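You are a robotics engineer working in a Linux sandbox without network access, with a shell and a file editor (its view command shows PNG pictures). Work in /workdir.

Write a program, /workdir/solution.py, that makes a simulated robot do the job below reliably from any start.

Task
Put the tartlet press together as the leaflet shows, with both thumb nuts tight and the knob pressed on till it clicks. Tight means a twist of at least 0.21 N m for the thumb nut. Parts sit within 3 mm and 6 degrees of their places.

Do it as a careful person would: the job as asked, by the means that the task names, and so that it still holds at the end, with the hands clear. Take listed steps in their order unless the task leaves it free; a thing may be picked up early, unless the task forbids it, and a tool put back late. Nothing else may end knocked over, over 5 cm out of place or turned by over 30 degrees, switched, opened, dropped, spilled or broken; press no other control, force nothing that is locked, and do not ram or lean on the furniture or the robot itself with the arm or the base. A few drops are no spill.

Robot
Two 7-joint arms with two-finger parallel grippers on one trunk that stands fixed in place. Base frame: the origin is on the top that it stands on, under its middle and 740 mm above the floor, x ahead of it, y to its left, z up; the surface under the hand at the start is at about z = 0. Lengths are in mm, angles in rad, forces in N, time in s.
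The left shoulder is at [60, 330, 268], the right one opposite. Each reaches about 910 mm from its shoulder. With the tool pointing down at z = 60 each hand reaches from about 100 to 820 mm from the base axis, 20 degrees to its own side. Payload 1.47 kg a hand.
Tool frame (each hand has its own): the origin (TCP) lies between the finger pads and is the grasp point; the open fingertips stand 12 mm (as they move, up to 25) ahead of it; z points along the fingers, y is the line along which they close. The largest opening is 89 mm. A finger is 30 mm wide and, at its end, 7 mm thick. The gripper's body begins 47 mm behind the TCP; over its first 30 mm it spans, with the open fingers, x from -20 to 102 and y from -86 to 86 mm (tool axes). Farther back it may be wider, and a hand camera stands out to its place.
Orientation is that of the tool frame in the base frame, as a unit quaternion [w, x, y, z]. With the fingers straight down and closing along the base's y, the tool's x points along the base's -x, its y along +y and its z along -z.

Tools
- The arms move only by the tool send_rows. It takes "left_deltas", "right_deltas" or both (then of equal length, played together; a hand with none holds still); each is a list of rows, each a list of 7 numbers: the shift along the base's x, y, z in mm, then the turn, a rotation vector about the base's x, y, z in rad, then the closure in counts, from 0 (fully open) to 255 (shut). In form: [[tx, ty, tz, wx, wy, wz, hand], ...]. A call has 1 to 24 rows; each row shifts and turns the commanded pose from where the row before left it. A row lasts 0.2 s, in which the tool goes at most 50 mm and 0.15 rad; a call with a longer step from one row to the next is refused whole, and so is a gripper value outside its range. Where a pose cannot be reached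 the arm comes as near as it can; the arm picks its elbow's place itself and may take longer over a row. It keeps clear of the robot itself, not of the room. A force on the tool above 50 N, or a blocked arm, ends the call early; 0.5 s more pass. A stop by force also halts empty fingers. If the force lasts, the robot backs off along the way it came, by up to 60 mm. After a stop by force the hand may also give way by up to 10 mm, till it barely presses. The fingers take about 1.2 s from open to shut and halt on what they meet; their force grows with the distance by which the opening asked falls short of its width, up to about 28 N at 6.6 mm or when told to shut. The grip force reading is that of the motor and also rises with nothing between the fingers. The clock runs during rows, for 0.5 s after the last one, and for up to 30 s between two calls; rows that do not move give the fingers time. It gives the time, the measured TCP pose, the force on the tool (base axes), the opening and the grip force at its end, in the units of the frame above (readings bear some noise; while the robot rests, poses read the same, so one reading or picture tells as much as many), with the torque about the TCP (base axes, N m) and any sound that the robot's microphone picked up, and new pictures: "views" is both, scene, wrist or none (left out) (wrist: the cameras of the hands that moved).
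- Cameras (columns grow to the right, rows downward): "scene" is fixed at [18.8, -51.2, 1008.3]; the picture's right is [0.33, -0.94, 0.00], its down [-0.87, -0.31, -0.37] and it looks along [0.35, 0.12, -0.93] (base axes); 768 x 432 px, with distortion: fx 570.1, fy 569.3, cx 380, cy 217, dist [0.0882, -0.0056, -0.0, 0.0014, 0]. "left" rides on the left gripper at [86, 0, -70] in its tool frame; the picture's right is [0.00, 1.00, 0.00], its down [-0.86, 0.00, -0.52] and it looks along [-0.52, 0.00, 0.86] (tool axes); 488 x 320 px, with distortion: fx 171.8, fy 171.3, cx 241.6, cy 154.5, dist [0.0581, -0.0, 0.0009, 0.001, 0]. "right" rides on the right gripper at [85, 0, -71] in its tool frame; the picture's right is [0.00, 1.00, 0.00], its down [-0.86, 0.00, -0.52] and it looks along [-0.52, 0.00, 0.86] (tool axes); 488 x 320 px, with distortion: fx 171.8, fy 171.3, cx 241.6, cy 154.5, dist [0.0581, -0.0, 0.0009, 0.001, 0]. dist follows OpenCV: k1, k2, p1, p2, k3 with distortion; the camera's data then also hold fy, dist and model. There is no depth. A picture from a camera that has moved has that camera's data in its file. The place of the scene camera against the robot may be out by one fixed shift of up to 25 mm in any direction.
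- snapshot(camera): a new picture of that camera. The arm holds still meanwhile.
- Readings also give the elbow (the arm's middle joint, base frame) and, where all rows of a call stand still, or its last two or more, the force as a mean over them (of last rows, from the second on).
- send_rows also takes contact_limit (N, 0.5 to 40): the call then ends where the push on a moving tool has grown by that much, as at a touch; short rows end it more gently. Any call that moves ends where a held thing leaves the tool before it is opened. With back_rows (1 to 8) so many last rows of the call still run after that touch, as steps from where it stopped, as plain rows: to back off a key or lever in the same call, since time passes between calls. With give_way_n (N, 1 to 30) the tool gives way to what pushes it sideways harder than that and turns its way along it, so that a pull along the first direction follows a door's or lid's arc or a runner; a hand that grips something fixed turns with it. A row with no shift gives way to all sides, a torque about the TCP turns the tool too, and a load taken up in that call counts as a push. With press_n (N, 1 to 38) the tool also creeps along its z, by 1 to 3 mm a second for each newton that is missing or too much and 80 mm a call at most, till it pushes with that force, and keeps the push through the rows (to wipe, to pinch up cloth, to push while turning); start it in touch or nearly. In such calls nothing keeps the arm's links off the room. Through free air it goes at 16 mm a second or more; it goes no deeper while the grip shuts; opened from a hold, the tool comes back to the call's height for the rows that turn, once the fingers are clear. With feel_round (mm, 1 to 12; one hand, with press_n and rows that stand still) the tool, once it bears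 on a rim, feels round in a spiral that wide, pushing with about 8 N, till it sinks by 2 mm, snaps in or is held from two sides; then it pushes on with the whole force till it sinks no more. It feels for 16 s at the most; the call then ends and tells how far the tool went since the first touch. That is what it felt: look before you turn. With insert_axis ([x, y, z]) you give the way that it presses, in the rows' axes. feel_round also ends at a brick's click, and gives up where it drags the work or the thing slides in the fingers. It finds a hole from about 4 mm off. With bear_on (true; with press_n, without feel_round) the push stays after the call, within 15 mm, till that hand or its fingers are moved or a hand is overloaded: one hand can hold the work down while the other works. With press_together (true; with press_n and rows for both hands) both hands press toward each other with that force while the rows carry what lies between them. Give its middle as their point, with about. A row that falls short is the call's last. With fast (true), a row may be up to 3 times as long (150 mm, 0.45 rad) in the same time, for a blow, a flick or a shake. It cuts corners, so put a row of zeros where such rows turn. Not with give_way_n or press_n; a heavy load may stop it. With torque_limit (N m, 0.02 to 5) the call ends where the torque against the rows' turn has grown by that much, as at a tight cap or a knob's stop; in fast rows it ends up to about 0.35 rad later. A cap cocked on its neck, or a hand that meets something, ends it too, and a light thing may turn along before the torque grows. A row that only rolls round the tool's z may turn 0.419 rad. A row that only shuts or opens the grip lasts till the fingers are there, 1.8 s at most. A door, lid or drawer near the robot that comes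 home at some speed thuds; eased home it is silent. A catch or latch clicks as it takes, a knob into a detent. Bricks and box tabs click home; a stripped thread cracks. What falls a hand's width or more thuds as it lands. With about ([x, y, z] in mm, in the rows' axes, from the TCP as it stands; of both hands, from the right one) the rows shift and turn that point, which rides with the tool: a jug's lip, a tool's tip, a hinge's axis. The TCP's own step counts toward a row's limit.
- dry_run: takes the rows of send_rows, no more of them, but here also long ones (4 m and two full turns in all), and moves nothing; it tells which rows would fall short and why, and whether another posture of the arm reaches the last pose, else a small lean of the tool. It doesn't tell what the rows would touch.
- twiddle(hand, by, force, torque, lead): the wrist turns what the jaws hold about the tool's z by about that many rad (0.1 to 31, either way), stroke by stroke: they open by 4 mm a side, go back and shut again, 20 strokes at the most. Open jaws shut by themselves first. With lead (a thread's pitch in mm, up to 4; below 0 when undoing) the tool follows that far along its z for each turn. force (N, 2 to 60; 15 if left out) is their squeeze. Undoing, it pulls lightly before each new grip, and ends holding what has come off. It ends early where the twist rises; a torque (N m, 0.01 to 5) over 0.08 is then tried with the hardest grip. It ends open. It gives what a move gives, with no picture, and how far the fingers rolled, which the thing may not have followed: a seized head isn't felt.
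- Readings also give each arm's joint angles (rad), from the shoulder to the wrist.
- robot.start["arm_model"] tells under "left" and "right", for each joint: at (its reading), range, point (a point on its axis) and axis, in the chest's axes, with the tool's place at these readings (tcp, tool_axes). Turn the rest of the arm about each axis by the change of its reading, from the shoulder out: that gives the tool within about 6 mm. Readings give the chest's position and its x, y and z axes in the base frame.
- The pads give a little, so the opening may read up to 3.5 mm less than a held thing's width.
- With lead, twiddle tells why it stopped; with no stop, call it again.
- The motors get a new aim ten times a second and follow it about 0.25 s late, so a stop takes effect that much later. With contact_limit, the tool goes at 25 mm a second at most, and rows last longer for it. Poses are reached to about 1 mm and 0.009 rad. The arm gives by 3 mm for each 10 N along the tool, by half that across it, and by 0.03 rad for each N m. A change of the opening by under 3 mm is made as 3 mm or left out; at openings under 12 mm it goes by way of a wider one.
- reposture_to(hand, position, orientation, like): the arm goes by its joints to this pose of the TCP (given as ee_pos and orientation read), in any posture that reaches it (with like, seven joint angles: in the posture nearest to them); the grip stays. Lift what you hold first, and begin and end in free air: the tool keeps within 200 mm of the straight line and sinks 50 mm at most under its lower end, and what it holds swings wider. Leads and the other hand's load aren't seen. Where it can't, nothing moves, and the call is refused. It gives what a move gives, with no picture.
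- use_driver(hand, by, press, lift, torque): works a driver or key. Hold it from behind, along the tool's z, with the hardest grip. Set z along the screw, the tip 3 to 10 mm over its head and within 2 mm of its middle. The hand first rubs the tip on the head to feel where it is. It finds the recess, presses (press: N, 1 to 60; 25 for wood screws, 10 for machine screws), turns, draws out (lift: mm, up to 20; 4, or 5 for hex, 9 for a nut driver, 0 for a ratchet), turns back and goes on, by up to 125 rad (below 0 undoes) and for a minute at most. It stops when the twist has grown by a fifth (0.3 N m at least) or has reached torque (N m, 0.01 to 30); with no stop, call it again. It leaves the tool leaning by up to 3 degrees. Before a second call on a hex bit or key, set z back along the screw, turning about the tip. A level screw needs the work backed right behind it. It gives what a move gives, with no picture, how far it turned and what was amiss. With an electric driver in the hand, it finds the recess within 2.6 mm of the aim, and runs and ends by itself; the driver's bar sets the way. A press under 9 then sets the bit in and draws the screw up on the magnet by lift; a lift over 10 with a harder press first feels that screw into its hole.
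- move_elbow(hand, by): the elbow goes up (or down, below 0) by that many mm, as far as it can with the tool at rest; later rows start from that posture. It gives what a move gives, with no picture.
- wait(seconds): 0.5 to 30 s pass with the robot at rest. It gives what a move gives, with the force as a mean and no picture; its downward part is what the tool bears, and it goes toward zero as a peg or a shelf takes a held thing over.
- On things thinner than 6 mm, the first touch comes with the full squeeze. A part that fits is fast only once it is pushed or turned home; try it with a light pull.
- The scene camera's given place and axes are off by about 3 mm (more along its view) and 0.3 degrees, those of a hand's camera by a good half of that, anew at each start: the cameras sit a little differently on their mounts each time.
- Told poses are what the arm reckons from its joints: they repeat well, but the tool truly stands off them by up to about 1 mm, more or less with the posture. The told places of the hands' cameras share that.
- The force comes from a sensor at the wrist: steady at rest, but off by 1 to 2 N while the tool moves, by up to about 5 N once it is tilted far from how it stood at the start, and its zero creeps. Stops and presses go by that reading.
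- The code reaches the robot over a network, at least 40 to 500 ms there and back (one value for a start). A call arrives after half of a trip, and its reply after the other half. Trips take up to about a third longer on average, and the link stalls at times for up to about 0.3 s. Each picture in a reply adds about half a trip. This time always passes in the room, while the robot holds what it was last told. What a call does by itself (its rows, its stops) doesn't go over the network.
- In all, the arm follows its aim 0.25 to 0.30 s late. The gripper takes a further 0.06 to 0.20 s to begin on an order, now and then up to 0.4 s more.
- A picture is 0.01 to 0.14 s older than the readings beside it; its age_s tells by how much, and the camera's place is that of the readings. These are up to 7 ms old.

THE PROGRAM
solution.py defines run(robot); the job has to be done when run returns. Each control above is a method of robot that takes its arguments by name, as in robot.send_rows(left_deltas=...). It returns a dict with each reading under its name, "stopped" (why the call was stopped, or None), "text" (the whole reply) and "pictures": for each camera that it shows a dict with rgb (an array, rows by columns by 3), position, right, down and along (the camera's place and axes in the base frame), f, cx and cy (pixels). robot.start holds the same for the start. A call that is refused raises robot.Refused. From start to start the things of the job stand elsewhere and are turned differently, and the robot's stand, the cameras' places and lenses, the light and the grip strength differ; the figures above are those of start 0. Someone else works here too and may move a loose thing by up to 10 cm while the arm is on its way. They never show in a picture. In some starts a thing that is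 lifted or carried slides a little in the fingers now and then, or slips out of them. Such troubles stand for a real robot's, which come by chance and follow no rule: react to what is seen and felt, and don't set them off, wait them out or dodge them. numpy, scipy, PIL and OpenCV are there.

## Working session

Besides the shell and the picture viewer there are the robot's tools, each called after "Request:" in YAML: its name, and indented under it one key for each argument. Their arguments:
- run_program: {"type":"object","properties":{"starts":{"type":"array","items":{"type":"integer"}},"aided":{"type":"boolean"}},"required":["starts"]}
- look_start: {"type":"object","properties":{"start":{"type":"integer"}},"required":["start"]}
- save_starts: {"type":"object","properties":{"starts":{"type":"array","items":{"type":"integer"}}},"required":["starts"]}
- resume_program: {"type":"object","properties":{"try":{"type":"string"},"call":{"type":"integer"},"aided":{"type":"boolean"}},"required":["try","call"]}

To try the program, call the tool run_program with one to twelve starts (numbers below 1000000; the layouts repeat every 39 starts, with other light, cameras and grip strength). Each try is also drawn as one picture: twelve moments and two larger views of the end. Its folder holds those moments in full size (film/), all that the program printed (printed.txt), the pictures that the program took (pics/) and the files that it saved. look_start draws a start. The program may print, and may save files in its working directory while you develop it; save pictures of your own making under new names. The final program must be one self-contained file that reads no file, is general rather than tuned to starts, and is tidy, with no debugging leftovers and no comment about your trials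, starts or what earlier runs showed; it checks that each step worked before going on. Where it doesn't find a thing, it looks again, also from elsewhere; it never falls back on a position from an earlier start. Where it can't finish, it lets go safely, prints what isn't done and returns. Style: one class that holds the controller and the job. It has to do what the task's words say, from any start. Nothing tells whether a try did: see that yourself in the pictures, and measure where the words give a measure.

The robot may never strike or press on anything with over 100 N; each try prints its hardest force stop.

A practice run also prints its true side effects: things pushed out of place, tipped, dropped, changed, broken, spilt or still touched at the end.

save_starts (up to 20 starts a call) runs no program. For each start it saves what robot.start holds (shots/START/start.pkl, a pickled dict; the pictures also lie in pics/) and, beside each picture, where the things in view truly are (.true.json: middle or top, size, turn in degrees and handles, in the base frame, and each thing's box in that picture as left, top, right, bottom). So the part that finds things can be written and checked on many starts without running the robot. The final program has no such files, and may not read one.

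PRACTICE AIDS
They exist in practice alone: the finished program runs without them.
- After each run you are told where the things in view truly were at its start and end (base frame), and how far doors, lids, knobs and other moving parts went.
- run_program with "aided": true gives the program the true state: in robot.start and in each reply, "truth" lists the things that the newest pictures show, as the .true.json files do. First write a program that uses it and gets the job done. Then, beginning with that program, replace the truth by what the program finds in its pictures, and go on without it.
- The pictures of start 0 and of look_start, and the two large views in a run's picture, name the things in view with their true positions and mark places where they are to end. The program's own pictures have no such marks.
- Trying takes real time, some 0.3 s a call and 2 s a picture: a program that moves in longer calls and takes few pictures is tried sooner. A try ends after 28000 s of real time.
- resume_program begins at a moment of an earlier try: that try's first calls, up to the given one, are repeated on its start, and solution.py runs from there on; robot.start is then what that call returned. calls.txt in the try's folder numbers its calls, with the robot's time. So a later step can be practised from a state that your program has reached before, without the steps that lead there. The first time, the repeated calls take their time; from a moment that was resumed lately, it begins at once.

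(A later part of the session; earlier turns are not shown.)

```bash
cd /workdir; ls; ls dev runs; wc -l dev/*.py; cat dev/head.py dev/kin.py dev/geo.py
```

```text
dev
pics
runs
shots
solution.py
start0
tmp
dev:
build.sh
camlib.py
geo.py
head.py
job0.py
kin.py
kin0.py
mock.py
ov.py
plan.py
show.sh
stub.py
truth.py
xbase.py

runs:
003_start0
004_start0
005_start22
006_start22
007_start0
007_start22
007_start4
   22 dev/camlib.py
  128 dev/geo.py
   11 dev/head.py
  418 dev/job0.py
   97 dev/kin.py
   32 dev/kin0.py
   61 dev/mock.py
   26 dev/ov.py
   88 dev/plan.py
  114 dev/stub.py
    7 dev/truth.py
   32 dev/xbase.py
 1036 total
"""Puts the tartlet press together, with the hand cameras for eyes and the wrist force for touch."""
from types import SimpleNamespace

import cv2
import numpy as np
from numpy.linalg import norm
from scipy import ndimage
from scipy.optimize import least_squares
from scipy.spatial.distance import cdist
from scipy.spatial.transform import Rotation

SIDE = {'left': -1.0, 'right': 1.0}
SHOULDER = {'left': np.array([60.0, 330.0, 268.0]), 'right': np.array([60.0, -330.0, 268.0])}
LINK_STEP = np.array([(0, 0, 0), (0, 0, 0), (0, 0, 0), (52.5, 0, 293), (-77.5, 0, 342.5), (0, 0, 0), (-76, 0, 97)])
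TOOL_LENGTH = 149.8
JOINT_LOW = np.array([-3.054, -2.024, -3.054, -0.052, -3.054, -1.658, -3.054])
JOINT_HIGH = np.array([3.054, 2.059, 3.054, 3.159, 3.054, 3.106, 3.054])
JOINT_SWEEP = np.array([600, 600, 400, 450, 250, 300, 100])  # about how many mm a radian of each joint moves the hand
HALF_TURN = np.diag([-1.0, -1.0, 1.0])


def rot_z(a):
    c, s, o = np.cos(a), np.sin(a), np.zeros_like(a, float)
    return np.stack([c, -s, o, s, c, o, o, o, o + 1], -1).reshape(np.shape(a) + (3, 3))


def rot_y(a):
    c, s, o = np.cos(a), np.sin(a), np.zeros_like(a, float)
    return np.stack([c, o, s, o, o + 1, o, -s, o, c], -1).reshape(np.shape(a) + (3, 3))


def transposed(R):
    return np.swapaxes(R, -1, -2)


def apply(R, v):
    return (R @ np.asarray(v, float)[..., None])[..., 0]


def wrap(a, period=2 * np.pi):
    return (a + period / 2) % period - period / 2


def pointing_down(yaw, lean=0.0):
    """Tool axes with the fingers down and the camera on the side `yaw`; `lean` tips the fingers toward it."""
    return rot_z(yaw) @ np.diag([1.0, -1.0, -1.0]) @ rot_y(lean)


def link_frames(hand, q):
    """Origins and axes of the seven links and of the tool, for joint angles of shape (..., 7)."""
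    q = np.asarray(q, float)
    origin = np.broadcast_to(SHOULDER[hand], q.shape[:-1] + (3,))
    axes, frames = np.eye(3), []
    for i in range(7):
        origin = origin + apply(axes, LINK_STEP[i])
        axes = axes @ (rot_y(q[..., i]) if i % 2 else rot_z(SIDE[hand] * q[..., i]))
        frames.append((origin, axes))
    return frames + [(origin + TOOL_LENGTH * axes[..., 2], axes @ HALF_TURN)]


def postures(hand, p, R, last):
    """All joint angles that put the tool at (p, R) with the last joint at `last`, and the index of their pose."""
    side = SIDE[hand]
    R6 = R @ HALF_TURN @ rot_z(-side * last)
    d = p - apply(R6, LINK_STEP[6] + [0, 0, TOOL_LENGTH]) - SHOULDER[hand]
    upper, fore = LINK_STEP[3], LINK_STEP[4]
    with np.errstate(invalid='ignore'):
        bend = np.arccos(((d * d).sum(-1) - upper @ upper - fore @ fore) / (2 * norm(upper) * norm(fore)))
        q4 = bend + np.arctan2(upper[0], upper[2]) - np.arctan2(fore[0], fore[2])
        d4, d6 = apply(rot_y(-q4), upper) + fore, apply(transposed(R6), d)
        spread = np.arccos(d4[:, 2] / np.hypot(d6[:, 0], d6[:, 2]))
    found = []
    for sign in (1, -1):
        q6 = wrap(sign * spread - np.arctan2(d6[:, 0], d6[:, 2]))
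        d5 = apply(rot_y(q6), d6)
        q5 = np.arctan2(d4[:, 1], d4[:, 0]) - np.arctan2(d5[:, 1], d5[:, 0])
        R3 = R6 @ rot_y(-q6) @ rot_z(-q5) @ rot_y(-q4)
        q1, q3 = np.arctan2(R3[:, 1, 2], R3[:, 0, 2]), np.arctan2(R3[:, 2, 1], -R3[:, 2, 0])
        q2 = np.arccos(np.clip(R3[:, 2, 2], -1, 1))
        for flip in (0, 1):
            found.append(np.stack([wrap(side * q1 + flip * np.pi), q2 * (1 - 2 * flip), wrap(side * q3 + flip * np.pi),
                                   q4, wrap(side * q5), q6, last], -1))
    q, index = np.concatenate(found), np.tile(np.arange(len(last)), 4)
    inside = joint_room(q) > 0
    return q[inside], index[inside]


def joint_room(q):
    return np.minimum(q - JOINT_LOW, JOINT_HIGH - q).min(-1)


def follow(hand, q, p, R, steps=6):
    """The joint angles on a straight tool path to (p, R), moved as little as can be, as the arm does it."""
    p0, R0 = link_frames(hand, q)[7]
    turn = Rotation.from_matrix(R @ transposed(R0)).as_rotvec()
    path = []
    for k in np.linspace(0, 1, steps + 1)[1:]:
        aim_p, aim_R = p0 + k * (p - p0), Rotation.from_rotvec(k * turn).as_matrix() @ R0
        for _ in range(2):
            frames = link_frames(hand, q)
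            tool_p, tool_R = frames[7]
            axis = np.stack([f[1][..., 1] if i % 2 else SIDE[hand] * f[1][..., 2] for i, f in enumerate(frames[:7])], -2)
            arm = tool_p[..., None, :] - np.stack([f[0] for f in frames[:7]], -2)
            J = np.concatenate([np.cross(axis, arm) / 300, axis], -1)
            miss = np.concatenate([(aim_p - tool_p) / 300, Rotation.from_matrix(aim_R @ transposed(tool_R)).as_rotvec()], -1)
            q = q + apply(J, np.linalg.solve(transposed(J) @ J + 1e-4 * np.eye(6), miss[..., None])[..., 0])
        path.append(q)
    return np.stack(path, -2)


# Shapes of the robot and of the things (mm)

UP = np.array([0.0, 0.0, 1.0])
OTHER = {'left': 'right', 'right': 'left'}
ARM_BALLS = np.array([  # link, x, y, z, radius, for the right arm
    (0, 0, 0, 0, 50), (0, 0, 45, 0, 50), (1, 0, 85, 0, 50), (1, 0, 85, 55, 48), (1, 0, 60, 105, 48), (1, 0, 0, 120, 48),
    (1, 0, 0, 175, 48), (2, 0, 0, 230, 48), (2, 20, 0, 275, 48), (2, 52, -10, 293, 46), (3, 0, -55, 0, 46),
    (3, 0, -92, 0, 42), (3, -38, -92, 35, 42), (3, -70, -85, 70, 42), (3, -77, -40, 75, 44), (3, -77, 0, 85, 44),
    (3, -77, 0, 135, 44), (4, 0, 0, -155, 44), (4, 0, -30, -115, 36), (4, 0, -60, -85, 28), (4, 0, -65, -45, 28),
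    (4, 0, -50, 0, 38), (5, 0, 0, 0, 40), (5, -40, 0, 0, 44), (5, -76, 0, -10, 40), (5, -76, 0, 35, 39),
    (5, -76, 0, 75, 39)])
PALM_BALLS = np.array([  # x, y, z, radius in the tool frame
    (0, 0, -67, 25), (0, 30, -67, 25), (0, -30, -67, 25), (0, 14, -100, 39), (0, -14, -100, 39), (0, 0, -135, 42),
    (-38, 0, -98, 27), (93, 0, -80, 25), (72, 0, -98, 15), (52, 0, -110, 15)])
FINGER_BALLS = np.array([  # the same from the inner edge of a fingertip
    (-10, 4, -5, 5.5), (0, 4, -5, 5.5), (10, 4, -5, 5.5), (-9, 6, -17, 7), (9, 6, -17, 7), (-8, 6, -30, 8),
    (8, 6, -30, 8), (0, 10, -46, 17), (0, 26, -58, 13), (0, 35, -72, 14)])
POST_X, POST_TOP, PLATE_TOP = 62.0, 133.0, 21.0
SHAPES = {  # turned: (x, outline as (radius, z) pairs); blocks: (half length, half width, height); bores: (x, radius, z)
    'base': dict(blocks=[(90, 57.5, PLATE_TOP)], turned=[(x, [(5, PLATE_TOP), (5, POST_TOP)]) for x in (-POST_X, POST_X)]),
    'rack': dict(blocks=[(75, 30, 12)], turned=[(x, [(5, 12), (5, 34)]) for x in (-40, 40)]),
    'die': dict(turned=[(0, [(29, 0), (29, 24)])], bores=[(0, 23, 24)]),
    'tin': dict(turned=[(0, [(17, 0), (27, 21), (27, 22)])]),
    'punch': dict(turned=[(0, [(15, 0), (24, 20), (24, 28)]), (0, [(5, 28), (5, 117)])]),
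    'sleeve': dict(turned=[(0, [(9.7, 0), (9.7, 80)])], bores=[(0, 6, 0), (0, 6, 80)]),
    'bridge': dict(blocks=[(79, 17, 16)], bores=[(x, r, z) for x, r in ((-POST_X, 5.8), (0, 9.5), (POST_X, 5.8)) for z in (0, 16)]),
    'nut': dict(turned=[(0, [(14.2, 0), (14.2, 14)])], bores=[(0, 5, 0), (0, 5, 14)]),
    'bush': dict(turned=[(0, [(9, 0), (9, 12)]), (0, [(15, 12), (15, 24)])], bores=[(0, 5.8, 0), (0, 5.8, 24)]),
    'ring': dict(turned=[(0, [(12, 0), (12, 10.5)])], bores=[(0, 5.5, 0), (0, 5.5, 10.5)]),
    'knob': dict(turned=[(0, [(12, 0), (12, 12)]), (0, [(21, 12), (21, 35)])]),
}
SHEET_WIDTH, SHEET_LENGTH, SHEET_LEAN, LEAFLET_DEPTH = 420.0, 306.0, np.radians(30), 193.0


def solid(centre, half, axes=np.eye(3), rounded=False, pad=0.0):
    """A box or, if rounded, a cylinder along its own z, grown by `pad` on all sides."""
    return SimpleNamespace(centre=np.asarray(centre, float), half=np.asarray(half, float), axes=axes, rounded=rounded, pad=pad)


def pillar(x, y, radius, low, high):
    return solid((x, y, (low + high) / 2), (radius, radius, (high - low) / 2), rounded=True)


TRUNK = [pillar(0, 0, 50, 0, 45), pillar(0, 0, 40, 45, 97), solid((0, 0, 106), (72, 27, 9)), solid((-80, 0, 113), (37, 37, 17)),
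         solid((-130, 0, 615), (20, 20, 520), rot_y(-0.254), True), solid((-260, 0, 1100), (90, 110, 90))]
TRUNK += [part for x, y, _ in SHOULDER.values() for part in (pillar(x, y, 64, 0, 14), solid((x - 62, y, 40), (28, 35, 30)))]
COLUMNS = {hand: pillar(x, y, 50, 0, z) for hand, (x, y, z) in SHOULDER.items()}


def solids_of(thing, pick=max):
    """The solids that make up a thing; `pick` chooses between the two radii of a cone."""
    shape, found = SHAPES[thing.kind], []
    for a, b, height in shape.get('blocks', []):
        found.append(solid(thing.p + thing.R @ (0, 0, height / 2), (a, b, height / 2), thing.R))
    for x, outline in shape.get('turned', []):
        for (r0, z0), (r1, z1) in zip(outline, outline[1:]):
            r = pick(r0, r1)
            found.append(solid(thing.p + thing.R @ (x, 0, (z0 + z1) / 2), (r, r, (z1 - z0) / 2), thing.R, True))
    return found


def balls_of(thing):
    """Balls that cover a thing."""
    balls = []
    for s in solids_of(thing):
        long = 2 if s.rounded else 0
        girth = s.half[0] if s.rounded else norm(s.half[1:])
        count = int(np.ceil(s.half[long] / max(girth, 8) * 1.5))
        step = s.half[long] / count
        balls += [(*(s.centre + s.axes[:, long] * (2 * k + 1 - count) * step), np.hypot(girth, step)) for k in range(count)]
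    return np.array(balls)


def fingertip(opening):
    """How far the fingertips stand ahead of the TCP."""
    return np.interp(opening, (0, 18.8, 32.8, 46.8, 60.8, 74.8, 88.8), (24.4, 25.1, 24.7, 23.3, 20.7, 17.0, 12.1))


def hand_balls(opening):
    finger = FINGER_BALLS + (0, opening / 2, fingertip(opening), 0)
    return np.vstack([PALM_BALLS, finger, finger * (1, -1, 1, 1)])


def arm_balls(hand, q, tool_balls):
    """Centres (..., n, 3), radii and link numbers of the balls of an arm and of those that ride on its tool."""
    frames = link_frames(hand, q)
    links = np.r_[ARM_BALLS[:, 0], np.full(len(tool_balls), 7)]
    balls = np.vstack([ARM_BALLS[:, 1:] * (1, SIDE[hand], 1, 1), tool_balls])
    centres = [frames[k][0][..., None, :] + balls[links == k, :3] @ transposed(frames[k][1]) for k in np.unique(links)]
    return np.concatenate(centres, -2), balls[:, 3], links


def gaps(solids, centres, radii, far=80.0):
    """The gap between each ball and the solid nearest to it, up to `far`."""
    points, radii = centres.reshape(-1, 3), np.broadcast_to(radii, centres.shape[:-1]).ravel()
    gap, lengths = np.full(len(points), far), (points * points).sum(-1)
    for s in solids:
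        near = np.flatnonzero(lengths - 2 * points @ s.centre + s.centre @ s.centre < (norm(s.half) + s.pad + far + 50) ** 2)
        q = np.abs((points[near] - s.centre) @ s.axes)
        if s.rounded:
            q[:, 0] = q[:, 1] = np.hypot(q[:, 0], q[:, 1])
        q = (q - s.half)[:, int(s.rounded):]
        distance = norm(np.maximum(q, 0), axis=1) + np.minimum(q.max(1), 0)
        gap[near] = np.minimum(gap[near], distance - s.pad - radii[near])
    return gap.reshape(centres.shape[:-1])


def arm_clearance(hand, q, tool_balls, solids):
    """The least gap between an arm and the solids, the table or itself; links are given more room than the hand."""
    centres, radii, links = arm_balls(hand, q, tool_balls)
    gap = gaps(solids, centres, radii)
    gap[..., links >= 3] = np.minimum(gap[..., links >= 3], gaps([COLUMNS[hand]], centres[..., links >= 3, :], radii[links >= 3]))
    gap = np.minimum(gap, np.where(radii > 20, centres[..., 2] - radii, np.inf)) - np.where(links < 7, 10, 0)
    a, b = np.nonzero((links[:, None] + 3 <= links) & (radii > 12))
    own = norm(centres[..., a, :] - centres[..., b, :], axis=-1) - radii[a] - radii[b]
    return np.minimum(gap.min(-1), 2 * own.min(-1))


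def leaflet_solid(leaflet, pad):
    """The leaflet as a slab behind its sheet; its place is the middle of its front edge, its y points to its back."""
    axes = leaflet.R @ Rotation.from_rotvec((-SHEET_LEAN, 0, 0)).as_matrix()
    return solid(leaflet.p + axes @ (0, 80, SHEET_LENGTH / 2), (SHEET_WIDTH / 2, 80, SHEET_LENGTH / 2), axes, pad=pad)


def thing_at(kind, p, R=np.eye(3)):
    return SimpleNamespace(kind=kind, p=np.array(p, float), R=np.array(R, float))
```

```bash
cd /workdir; cat dev/plan.py dev/job0.py
```

```text
# Planning

def approaches(hand, p, R, opening, solids, least, most):
    """Postures from which the hand can go along its own axis to one of the poses (p, R), over `least` to `most` mm."""
    balls = hand_balls(opening)
    rises = np.r_[np.linspace(0, least, int(least // 45) + 2), np.arange(least + 40, most + 20, 40)]
    needed = int(least // 45) + 2
    line = p[:, None] - np.linspace(0, least, 12)[:, None] * R[:, None, :, 2]
    room = gaps(solids + [COLUMNS[hand]], line[:, :, None] + (balls[:, :3] @ transposed(R))[:, None], balls[:, 3]).min((1, 2))
    pose = np.repeat(np.flatnonzero(room > 0.5), 24)
    q, index = postures(hand, p[pose], R[pose], np.resize(np.linspace(-2.76, 2.76, 24), len(pose)))
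    pose = pose[index]
    gap = arm_clearance(hand, q, PALM_BALLS, solids)
    keep = (gap > 0) & (joint_room(q) > 0.12)
    q, pose, gap = q[keep], pose[keep], gap[keep]
    top, rise, slack, going = q.copy(), np.zeros(len(q)), joint_room(q), np.arange(len(q))
    for k, height in enumerate(rises[1:], 1):
        if not len(going):
            break
        aim = p[pose[going]] - height * R[pose[going], :, 2]
        step = follow(hand, top[going], aim, R[pose[going]], 1)[:, 0]
        free = arm_clearance(hand, step, PALM_BALLS if k < needed else balls, solids)
        good = ((free > (0 if k < needed else np.minimum(gap[going], 15))) & (joint_room(step) > 0.12)
                & (np.abs(step - top[going]).max(-1) < 0.45) & (norm(link_frames(hand, step)[7][0] - aim, axis=-1) < 1.5))
        going = going[good]
        top[going], rise[going] = step[good], height
        gap[going], slack[going] = np.minimum(gap[going], free[good]), np.minimum(slack[going], joint_room(step[good]))
    elbow = link_frames(hand, q)[3][0][:, 2]
    cost = 8 / (room[pose] + 2) + 25 / (gap + 6) + 0.25 / slack + (most - rise) / 150 - elbow / 250 + 0.3 / q[:, 3]
    cost += 0.1 * np.abs(q[:, [2, 4]]).sum(1)
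    return [SimpleNamespace(hand=hand, p=p[pose[i]], R=R[pose[i]], q=q[i], top=top[i], rise=rise[i], cost=cost[i])
            for i in np.flatnonzero(rise >= least)]


def free_turn(hand, q, pivot, opening, solids, way):
    """How far each posture can swing its hand about an upright axis through `pivot`; `way` is -1 for clockwise."""
    q, angle, going = q.copy(), np.zeros(len(q)), np.arange(len(q))
    p, R = link_frames(hand, q)[7]
    for turn in np.arange(0.2, 5.7, 0.2):
        if len(going):
            swing = rot_z(way * turn)
            q[going] = follow(hand, q[going], pivot + (p[going] - pivot) @ swing.T, swing @ R[going], 1)[:, 0]
            going = going[(arm_clearance(hand, q[going], hand_balls(opening), solids) > 3) & (joint_room(q[going]) > 0.25)]
            angle[going] = turn
    return angle


def route(hand, start, goal, balls, solids, random):
    """Postures that lead from start to goal by straight joint moves, or None. Grows a tree from each end."""
    ends = np.array([start, goal])
    allowed = np.minimum(arm_clearance(hand, ends, balls, solids), 20) - 2

    def advance(a, b):
        """The farthest posture on the way from a to b that can be got to, and whether it is b."""
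        q = np.linspace(a, b, int(norm((b - a) * JOINT_SWEEP) / 16) + 3)[1:]
        need = np.minimum((allowed + 25 * norm(q[:, None] - ends, axis=-1)).min(-1), 20)
        blocked = np.flatnonzero(arm_clearance(hand, q, balls, solids) < need)
        return (b, True) if not len(blocked) else (q[blocked[0] - 3] if blocked[0] > 2 else None, False)

    def grow(tree, aim):
        path = min(tree, key=lambda path: norm((path[-1] - aim) * JOINT_SWEEP))
        q, there = advance(path[-1], aim)
        if q is None:
            return None, False
        tree.append(path + [q])
        return tree[-1], there

    if advance(start, goal)[1]:
        return [goal]
    trees = [[start]], [[goal]]
    for k in range(700):
        aim = start + random.uniform() * (goal - start) + random.normal(0, min(0.25 + k / 100, 1.3), 7)
        first = grow(trees[k % 2], np.clip(aim, JOINT_LOW + 0.15, JOINT_HIGH - 0.15))[0]
        second, met = grow(trees[1 - k % 2], first[-1]) if first else (None, False)
        if met:
            path = (first + second[-2::-1])[::1 - 2 * (k % 2)]
            break
    else:
        return None
    for _ in range(4):
        dense, path = [path[0]] + [q for a, b in zip(path, path[1:]) for q in np.linspace(a, b, 5)[1:]], [path[-1]]
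        while len(dense) > 1:
            keep = next((i for i, q in enumerate(dense[:-2]) if advance(path[-1], q)[1]), len(dense) - 2)
            path.append(dense[keep])
            dense = dense[:keep + 1]
    return path[1:]


# The job

STEPS = ('die', 'tin', 'punch', 'sleeve 1', 'sleeve 2', 'bridge', 'nut 1', 'nut 2', 'bush', 'ring', 'knob')
FITS = {  # width at the grip, height of the fingertips on the part, of its foot where it first meets the press and when home
    kind: SimpleNamespace(width=width, tip=tip, entry=entry, home=home) for kind, (width, tip, entry, home) in dict(
        die=(58, 9, 28, 21), tin=(54, 14.5, 46, 33), punch=(10, 72, 56, 35), sleeve=(19.4, 52, 134, 21),
        bridge=(34, 2.5, 153, 101), nut=(28.4, 2.5, 134, 117), bush=(30, 13.5, 153, 105), ring=(24, 2.5, 153, 128.5),
        knob=(42, 14, 153, 139)).items()}
YAWS = np.arange(24) * np.pi / 12
PARKED = np.array([0, -0.3, 0, 0.6, 0, 0.9, 0])
STROKE_STEP = 0.4
NUT_TWIST = 0.3


def kind_of(name):
    return name.split()[0]


class PressBuilder:
    """Finds the parts, plans the arms' moves round them and fits one part after the other."""

    def __init__(self, robot):
        self.robot, self.readings = robot, robot.start
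        self.random = np.random.default_rng(0)
        self.hand = 'left'
        self.closure = {hand: 0 for hand in SIDE}
        self.things = {}  # what stands on the table, by name
        self.fitted = {}  # what is on the press: name and place along the base
        self.held = None  # the part in the fingers, in the tool frame
        self.leaflet = self.wall = None
        self.views = []

    # Moving

    def reading(self, name, hand=None):
        return np.array(self.readings[f'{hand or self.hand}_{name}'], float)

    def pose(self, hand=None):
        w, x, y, z = self.reading('orientation', hand)
        return self.reading('ee_pos', hand), Rotation.from_quat([x, y, z, w]).as_matrix()

    def command(self, control, **arguments):
        """Calls a control of the robot and tells whether it ended at a limit that was asked for."""
        self.readings = control(**arguments)
        stopped = self.readings['stopped']
        if self.held and self.reading('gripper_width') < FITS[self.held.kind].width - 3.5:
            self.held = None
            raise RuntimeError('the part slipped out of the fingers')
        if stopped and 'asked' not in stopped and 'feel_round' not in arguments:
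            raise RuntimeError(stopped)
        return bool(stopped)

    def rows(self, count, shift=(0, 0, 0), turn=(0, 0, 0), **options):
        """Sends `count` like rows; tells whether a limit ended them."""
        row = [*map(float, shift), *map(float, turn), self.closure[self.hand]]
        for done in range(0, count, 24):
            if self.command(self.robot.send_rows, **{f'{self.hand}_deltas': [row] * min(24, count - done)}, **options):
                return True
        return False

    def move(self, p, R=None, step=40.0, **options):
        """Takes the tool straight to a pose; tells whether a limit ended the move."""
        here, axes = self.pose()
        turn = np.zeros(3) if R is None else Rotation.from_matrix(R @ axes.T).as_rotvec()
        count = int(max(1, np.ceil(norm(p - here) / step), np.ceil(norm(turn) / 0.12)))
        return self.rows(count, (p - here) / count, turn / count, **options)

    def settle(self, p, R):
        """Takes the tool to a pose and corrects what it falls short by."""
        for _ in range(3):
            self.move(p, R, step=25)
            here, axes = self.pose()
            if norm(here - p) < 0.45 and norm(axes - R) < 0.009:
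                break

    def back_off(self, distance):
        p, R = self.pose()
        self.move(p - distance * R[:, 2])

    def grip(self, opening):
        self.closure[self.hand] = int(np.clip(round((88.8 - opening) / 0.35), 0, 255))
        self.rows(1)

    def tool_balls(self, hand):
        balls = hand_balls(self.reading('gripper_width', hand))
        return np.vstack([balls, balls_of(self.held)]) if self.held and hand == self.hand else balls

    def on_press(self, kind, x, height=None):
        """A part as it sits on the press, `x` along the base from its middle."""
        base = self.things['base']
        return thing_at(kind, base.p + base.R @ (x, 0, FITS[kind].home if height is None else height), base.R)

    def scenery(self, without=None):
        return ([thing for name, thing in self.things.items() if name != without]
                + [self.on_press(kind_of(name), x) for name, x in self.fitted.items() if name != without])

    def obstacles(self, hand, without=None, other_parked=False):
        """All that an arm has to keep clear of, but for the part named."""
        other = OTHER[hand]
        solids = TRUNK + [COLUMNS[other]] + [s for thing in self.scenery(without) for s in solids_of(thing)]
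        if self.leaflet:
            solids.append(leaflet_solid(self.leaflet, 8))
        if self.wall:
            solids.append(self.wall)
        if other_parked:
            return solids + [pillar(*SHOULDER[other][:2], 90, 220, 900)]
        centres, radii, _ = arm_balls(other, self.reading('joint angles', other), self.tool_balls(other))
        return solids + [solid(c, (0, 0, 0), pad=r + 10) for c, r in zip(centres, radii) if r > 12]

    def travel(self, hand, goal, extra=()):
        """Takes an arm to a posture by a clear way; tells whether there was one."""
        for piece in (1.1, 0.6, 0.3):
            q = self.reading('joint angles', hand)
            path = route(hand, q, goal, self.tool_balls(hand), self.obstacles(hand) + list(extra), self.random)
            if path is None:
                return False
            stops = [stop for a, b in zip([q] + path, path)
                     for stop in np.linspace(a, b, int((np.abs(b - a) * (1, 1, 1, 1, 1, 1, 0.35)).max() / piece) + 2)[1:]]
            try:
                if all(self.reposture(hand, stop) for stop in stops):
                    return True
            except self.robot.Refused:
                continue
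        return False

    def reposture(self, hand, q):
        p, R = link_frames(hand, q)[7]
        self.command(self.robot.reposture_to, hand=hand, position=p.tolist(), like=q.tolist(),
                     orientation=np.roll(Rotation.from_matrix(R).as_quat(), 1).tolist())
        return np.abs(self.reading('joint angles', hand) - q).max() < 0.35

    def park(self, hand):
        """Stands an arm upright, out of the other's way."""
        q = self.reading('joint angles', hand)
        if self.pose(hand)[0][2] > 950:
            return
        goals = np.tile(PARKED, (15, 1))
        goals[:, 0], goals[:, 6] = np.linspace(-2.8, 2.8, 15), np.clip(q[6], -2.5, 2.5)
        gap = arm_clearance(hand, goals, self.tool_balls(hand), self.obstacles(hand))
        order = np.argsort(np.abs(goals[:, 0] - q[0]) - gap / 20)[:4]
        if not any(self.travel(hand, goal) for goal in goals[order]):
            raise RuntimeError(f'the {hand} arm has no way up')

    def go_to_start_of(self, plans):
        """Goes to the upper end of the best approach that can be got to, and gives that approach."""
        hand = plans[0].hand
        self.park(OTHER[hand])
        self.hand, q = hand, self.reading('joint angles', hand)
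        tops = np.array([plan.top for plan in plans])
        gap = arm_clearance(hand, tops, self.tool_balls(hand), self.obstacles(hand))
        cost = np.array([plan.cost for plan in plans]) + norm((tops - q) * JOINT_SWEEP, axis=1) / 700 + 10 * (gap < 0)
        for _ in range(4):
            best = cost.argmin()
            if self.travel(hand, tops[best]):
                return plans[best]
            cost[np.abs(tops - tops[best]).max(1) < 0.8] += 20
        raise RuntimeError('the arm has no clear way there')

    # Choosing grasps

    def grasp_plans(self, hand, name, part, leans=(0,)):
        """Approaches for taking a part that stands upright."""
        fit = FITS[part.kind]
        yaws = np.arctan2(part.R[1, 0], part.R[0, 0]) + np.array([0, np.pi]) if part.kind == 'bridge' else YAWS
        yaw, lean = (a.ravel() for a in np.meshgrid(yaws, leans))
        R = pointing_down(yaw, lean)
        pad = np.c_[-np.clip(20 * lean, -8, 8), 0 * lean, np.full(len(lean), fingertip(fit.width) - 4)]
        p = part.p + UP * (fit.tip + 4) - apply(R, pad)
        lowest = p[:, 2] + R[:, 2, 2] * fingertip(fit.width) - 15 * np.abs(R[:, 2, 0])
        p[:, 2] += np.maximum(2.5 - lowest, 0)
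        solids = self.obstacles(hand, name, other_parked=True)
        return approaches(hand, p, R, self.opening_for(part.kind), solids, 70, 190)

    @staticmethod
    def opening_for(kind):
        return max(FITS[kind].width + 18, 36)

    @staticmethod
    def tool_for(held, p, R):
        """The tool pose that brings a held part to the pose (p, R)."""
        axes = R @ held.R.T
        return p - axes @ held.p, axes

    def fit_plans(self, hand, name, x, held=None):
        """Approaches for bringing a part home on the press."""
        kind = kind_of(name)
        fit, home = FITS[kind], self.on_press(kind, x)
        held = held or thing_at(kind, (0, 0, fit.tip + fingertip(fit.width)), pointing_down(0.0))
        turns = home.R @ rot_z(np.array([0, np.pi])) if kind == 'bridge' else rot_z(YAWS)
        solids = self.obstacles(hand, name, other_parked=True)
        least = max(fit.entry + 18, 150) - fit.home
        plans = approaches(hand, *self.tool_for(held, home.p, turns), fit.width + 11, solids, least, least + 40)
        if kind == 'nut' and plans:
            spans = free_turn(hand, np.array([plan.q for plan in plans]), fit.width + 11, solids, STROKE_STEP / 2, 28)
            for plan, span in zip(plans, spans):
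                plan.stroke, plan.cost = span * STROKE_STEP / 2, plan.cost + 40 / (span + 2)
            plans = [plan for plan in plans if plan.stroke > 0.3]
        return plans

    def choose_grasps(self, name, x):
        """The grasps of the hand that can best take a part and fit it; none if neither can do both."""
        best, grasps = np.inf, []
        for hand in (self.hand, OTHER[self.hand]):
            takes = self.grasp_plans(hand, name, self.things[name])
            fits = self.fit_plans(hand, name, x) if takes else []
            if fits:
                ways = cdist([plan.top * JOINT_SWEEP for plan in takes], [plan.top * JOINT_SWEEP for plan in fits]) / 700
                for plan, rest in zip(takes, (ways + [plan.cost for plan in fits]).min(1)):
                    plan.cost += rest
                cost = min(plan.cost for plan in takes) + 1.2 * (hand != self.hand)
                if cost < best:
                    best, grasps = cost, takes
        return grasps

    # Handling the parts

    def take(self, name, plans):
        """Takes a part off the table; gives False if it is not where it was seen."""
        planned = self.things[name]
        fit = FITS[planned.kind]
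        plan = self.go_to_start_of(plans)
        self.grip(self.opening_for(planned.kind))

        def grasp():
            part = self.things[name]
            turn = part.R @ planned.R.T if part.kind == 'bridge' else np.eye(3)
            return part.p + turn @ (plan.p - planned.p), turn @ plan.R

        for height in (plan.rise, 55, 0):
            p, R = grasp()
            if height == 55:
                self.move(p - height * R[:, 2], R)
            elif height == 0:
                self.settle(p - 50 * R[:, 2], R)
                if self.move(p, R, step=5, contact_limit=4):
                    self.back_off(60)
                    raise RuntimeError('the fingers met something on their way down')
            if not self.see_again(name) or norm(self.things[name].p - planned.p) > 20:
                self.back_off(plan.rise - height)
                return False
        self.settle(*grasp())
        self.grip(fit.width - 4.5 if planned.kind == 'tin' else 0)
        if abs(self.reading('gripper_width') - fit.width) > 2.5:
            self.grip(self.opening_for(planned.kind))
            self.back_off(plan.rise)
            raise RuntimeError('the fingers did not close on the part')
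        part, (p, R) = self.things[name], self.pose()
        self.held = thing_at(part.kind, R.T @ (part.p - p) * (1, 0, 1), self.held_axes(part, R))
        self.lost_at = part.p
        del self.things[name]
        self.see_held()
        self.back_off(plan.rise)
        return True

    @staticmethod
    def held_axes(part, R):
        """The axes, in the tool frame, of a part that the pads have squared up: its y is the tool's."""
        axis = R.T @ part.R[:, 2]
        return rot_y(np.arctan2(axis[0], axis[2]))

    def let_go(self, rise):
        opening, self.held = FITS[self.held.kind].width + 11, None
        self.grip(opening)
        self.back_off(rise)

    def move_to_free_spot(self, name, x):
        """Sets a part down where a hand that reaches the press can take it from above."""
        part = self.things[name]
        for hand in (self.hand, OTHER[self.hand]):
            plans = self.grasp_plans(hand, name, part, (0, -0.3, 0.3, -0.6, 0.6))
            if plans:
                break
        else:
            raise RuntimeError('no hand reaches the part')
        if self.take(name, plans):
            self.set_down(name, x)

    def set_down(self, name, x):
        kind = self.held.kind
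        fitters = [hand for hand in SIDE if self.fit_plans(hand, name, x)]
        solids = self.obstacles(self.hand, other_parked=True)
        for spot in self.free_spots(110 if kind == 'bridge' else 70)[:25]:
            plans = approaches(self.hand, *self.tool_for(self.held, spot, rot_z(YAWS)), FITS[kind].width + 11, solids, 70, 150)
            if plans and any(self.grasp_plans(hand, name, thing_at(kind, spot)) for hand in fitters):
                break
        else:
            raise RuntimeError('there is no free spot for the part')
        plan = self.go_to_start_of(plans)
        axes = plan.R @ self.held.R
        self.see_held()
        p, R = self.tool_for(self.held, spot, axes)
        self.move(p + 14 * UP, R)
        self.move(p - 8 * UP, step=2, contact_limit=3)
        self.let_go(plan.rise)
        self.things[name] = thing_at(kind, spot, axes)

    def free_spots(self, radius):
        """Bare places on the table, those in easy reach of both arms first."""
        spots = np.stack(np.meshgrid(np.arange(0, 600, 45.0), np.arange(-450, 500, 45.0), [0.0]), -1).reshape(-1, 3)
        solids = self.obstacles(self.hand, other_parked=True) + [COLUMNS[self.hand]]
        spots = spots[(gaps(solids, spots + 20 * UP, radius) > 0) & self.on_table(spots, radius)]
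        return spots[np.argsort(sum((norm(spots[:, :2] - s[:2], axis=1) - 430) ** 2 for s in SHOULDER.values()))]

    def fetch(self, name, x):
        for _ in range(6):
            if name not in self.things:
                self.search([name])
            plans = self.choose_grasps(name, x)
            if not plans:
                self.move_to_free_spot(name, x)
            elif self.take(name, plans):
                return
        raise RuntimeError('the part could not be taken')

    def fit(self, name, x):
        """Brings the held part home on the press and lets it go."""
        kind = kind_of(name)
        fit = FITS[kind]
        for _ in range(4):
            plans = self.fit_plans(self.hand, name, x, self.held)
            if not plans:
                return self.set_down(name, x)
            planned = self.things['base']
            plan = self.go_to_start_of(plans)
            axes = planned.R.T @ plan.R @ self.held.R
            if self.see_press() and norm(self.things['base'].p - planned.p) < 15:
                break
        else:
            raise RuntimeError('the press was not seen')

        def pose_at(height):
            return self.tool_for(self.held, self.on_press(kind, x, height).p, self.things['base'].R @ axes)

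        self.lost_at = self.on_press(kind, x).p
        self.move(*pose_at(fit.entry + 9))
        if not self.see_press() or norm(self.things['base'].p - planned.p) > 15:
            raise RuntimeError('the press has moved')
        self.settle(*pose_at(fit.entry + 5))
        self.insert(fit, pose_at)
        if kind == 'nut':
            self.screw_down(plan.stroke, pose_at(fit.home)[0])
        if kind == 'knob':
            self.clicked = self.press_on()
        self.let_go(plan.rise + pose_at(fit.home)[0][2] - self.pose()[0][2])
        self.fitted[name] = x

    def foot_height(self):
        p, R = self.pose()
        return (p + R @ self.held.p)[2]

    def insert(self, fit, pose_at):
        """Lowers the held part till it bears where it should, feeling round for the way in where it stops short."""
        kind = self.held.kind
        end = POST_TOP - 2 if kind == 'nut' else fit.home
        self.move(self.pose()[0] - (self.foot_height() - max(min(fit.entry, POST_TOP) - 9, end - 6)) * UP, step=2.5, contact_limit=4)
        for _ in range(5):
            height = self.foot_height()
            if height < end + (4.5 if kind == 'knob' else 2.5):
                return
            self.rows(int(min(height - end, 70) / 3) + 3, press_n=6, give_way_n=2)
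            if self.foot_height() > max(height - 2, end + 4):
                self.rows(2, press_n=6, feel_round=5)
        raise RuntimeError('the part does not go in')

    def press_on(self):
        """Pushes the held knob harder and harder; tells whether it clicked."""
        for force in (12, 17, 21, 25):
            self.rows(4, press_n=force)
            if self.readings.get('heard'):
                return True
        return False

    def screw_down(self, stroke, home):
        """Turns the held nut stroke by stroke till it stands a firm twist."""
        count = int(np.ceil(stroke / STROKE_STEP - 1e-6))
        held, start = self.held, self.pose()[1]
        for _ in range(int(80 / stroke) + 4):
            tight = self.rows(count, turn=-UP * stroke / count, torque_limit=NUT_TWIST, press_n=3)
            if tight and self.rows(5, turn=-UP * 0.02, torque_limit=NUT_TWIST):
                return
            self.held = None
            self.grip(FITS['nut'].width + 10)
            p, R = self.pose()
            back = Rotation.from_matrix(start @ R.T).as_rotvec()[2] % (2 * np.pi)
            self.rows(int(back / STROKE_STEP) + 1, turn=UP * back / (int(back / STROKE_STEP) + 1))
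            self.move(np.r_[home[:2], max(p[2], home[2] + 3)], start)
            self.grip(0)
            self.held = held
        raise RuntimeError('the nut does not get tight')

    def place_along(self, name):
        return 0.0 if kind_of(name) == name else POST_X * (1 if name.endswith('1') else -1)

    def do_step(self, name):
        x = self.place_along(name)
        for _ in range(6):
            try:
                if not self.held:
                    self.fetch(name, x)
                self.fit(name, x)
                if name in self.fitted and self.see_fitted(name):
                    return
            except RuntimeError as trouble:
                print(f'{name}: {trouble}')
                self.get_clear()
        raise RuntimeError(f'the {name} could not be fitted')

    def get_clear(self):
        height = self.pose()[0][2]
        if height < 240:
            self.back_off(min(240 - height, 120))

    def run(self):
        self.survey()
        for name in STEPS:
            self.do_step(name)
```

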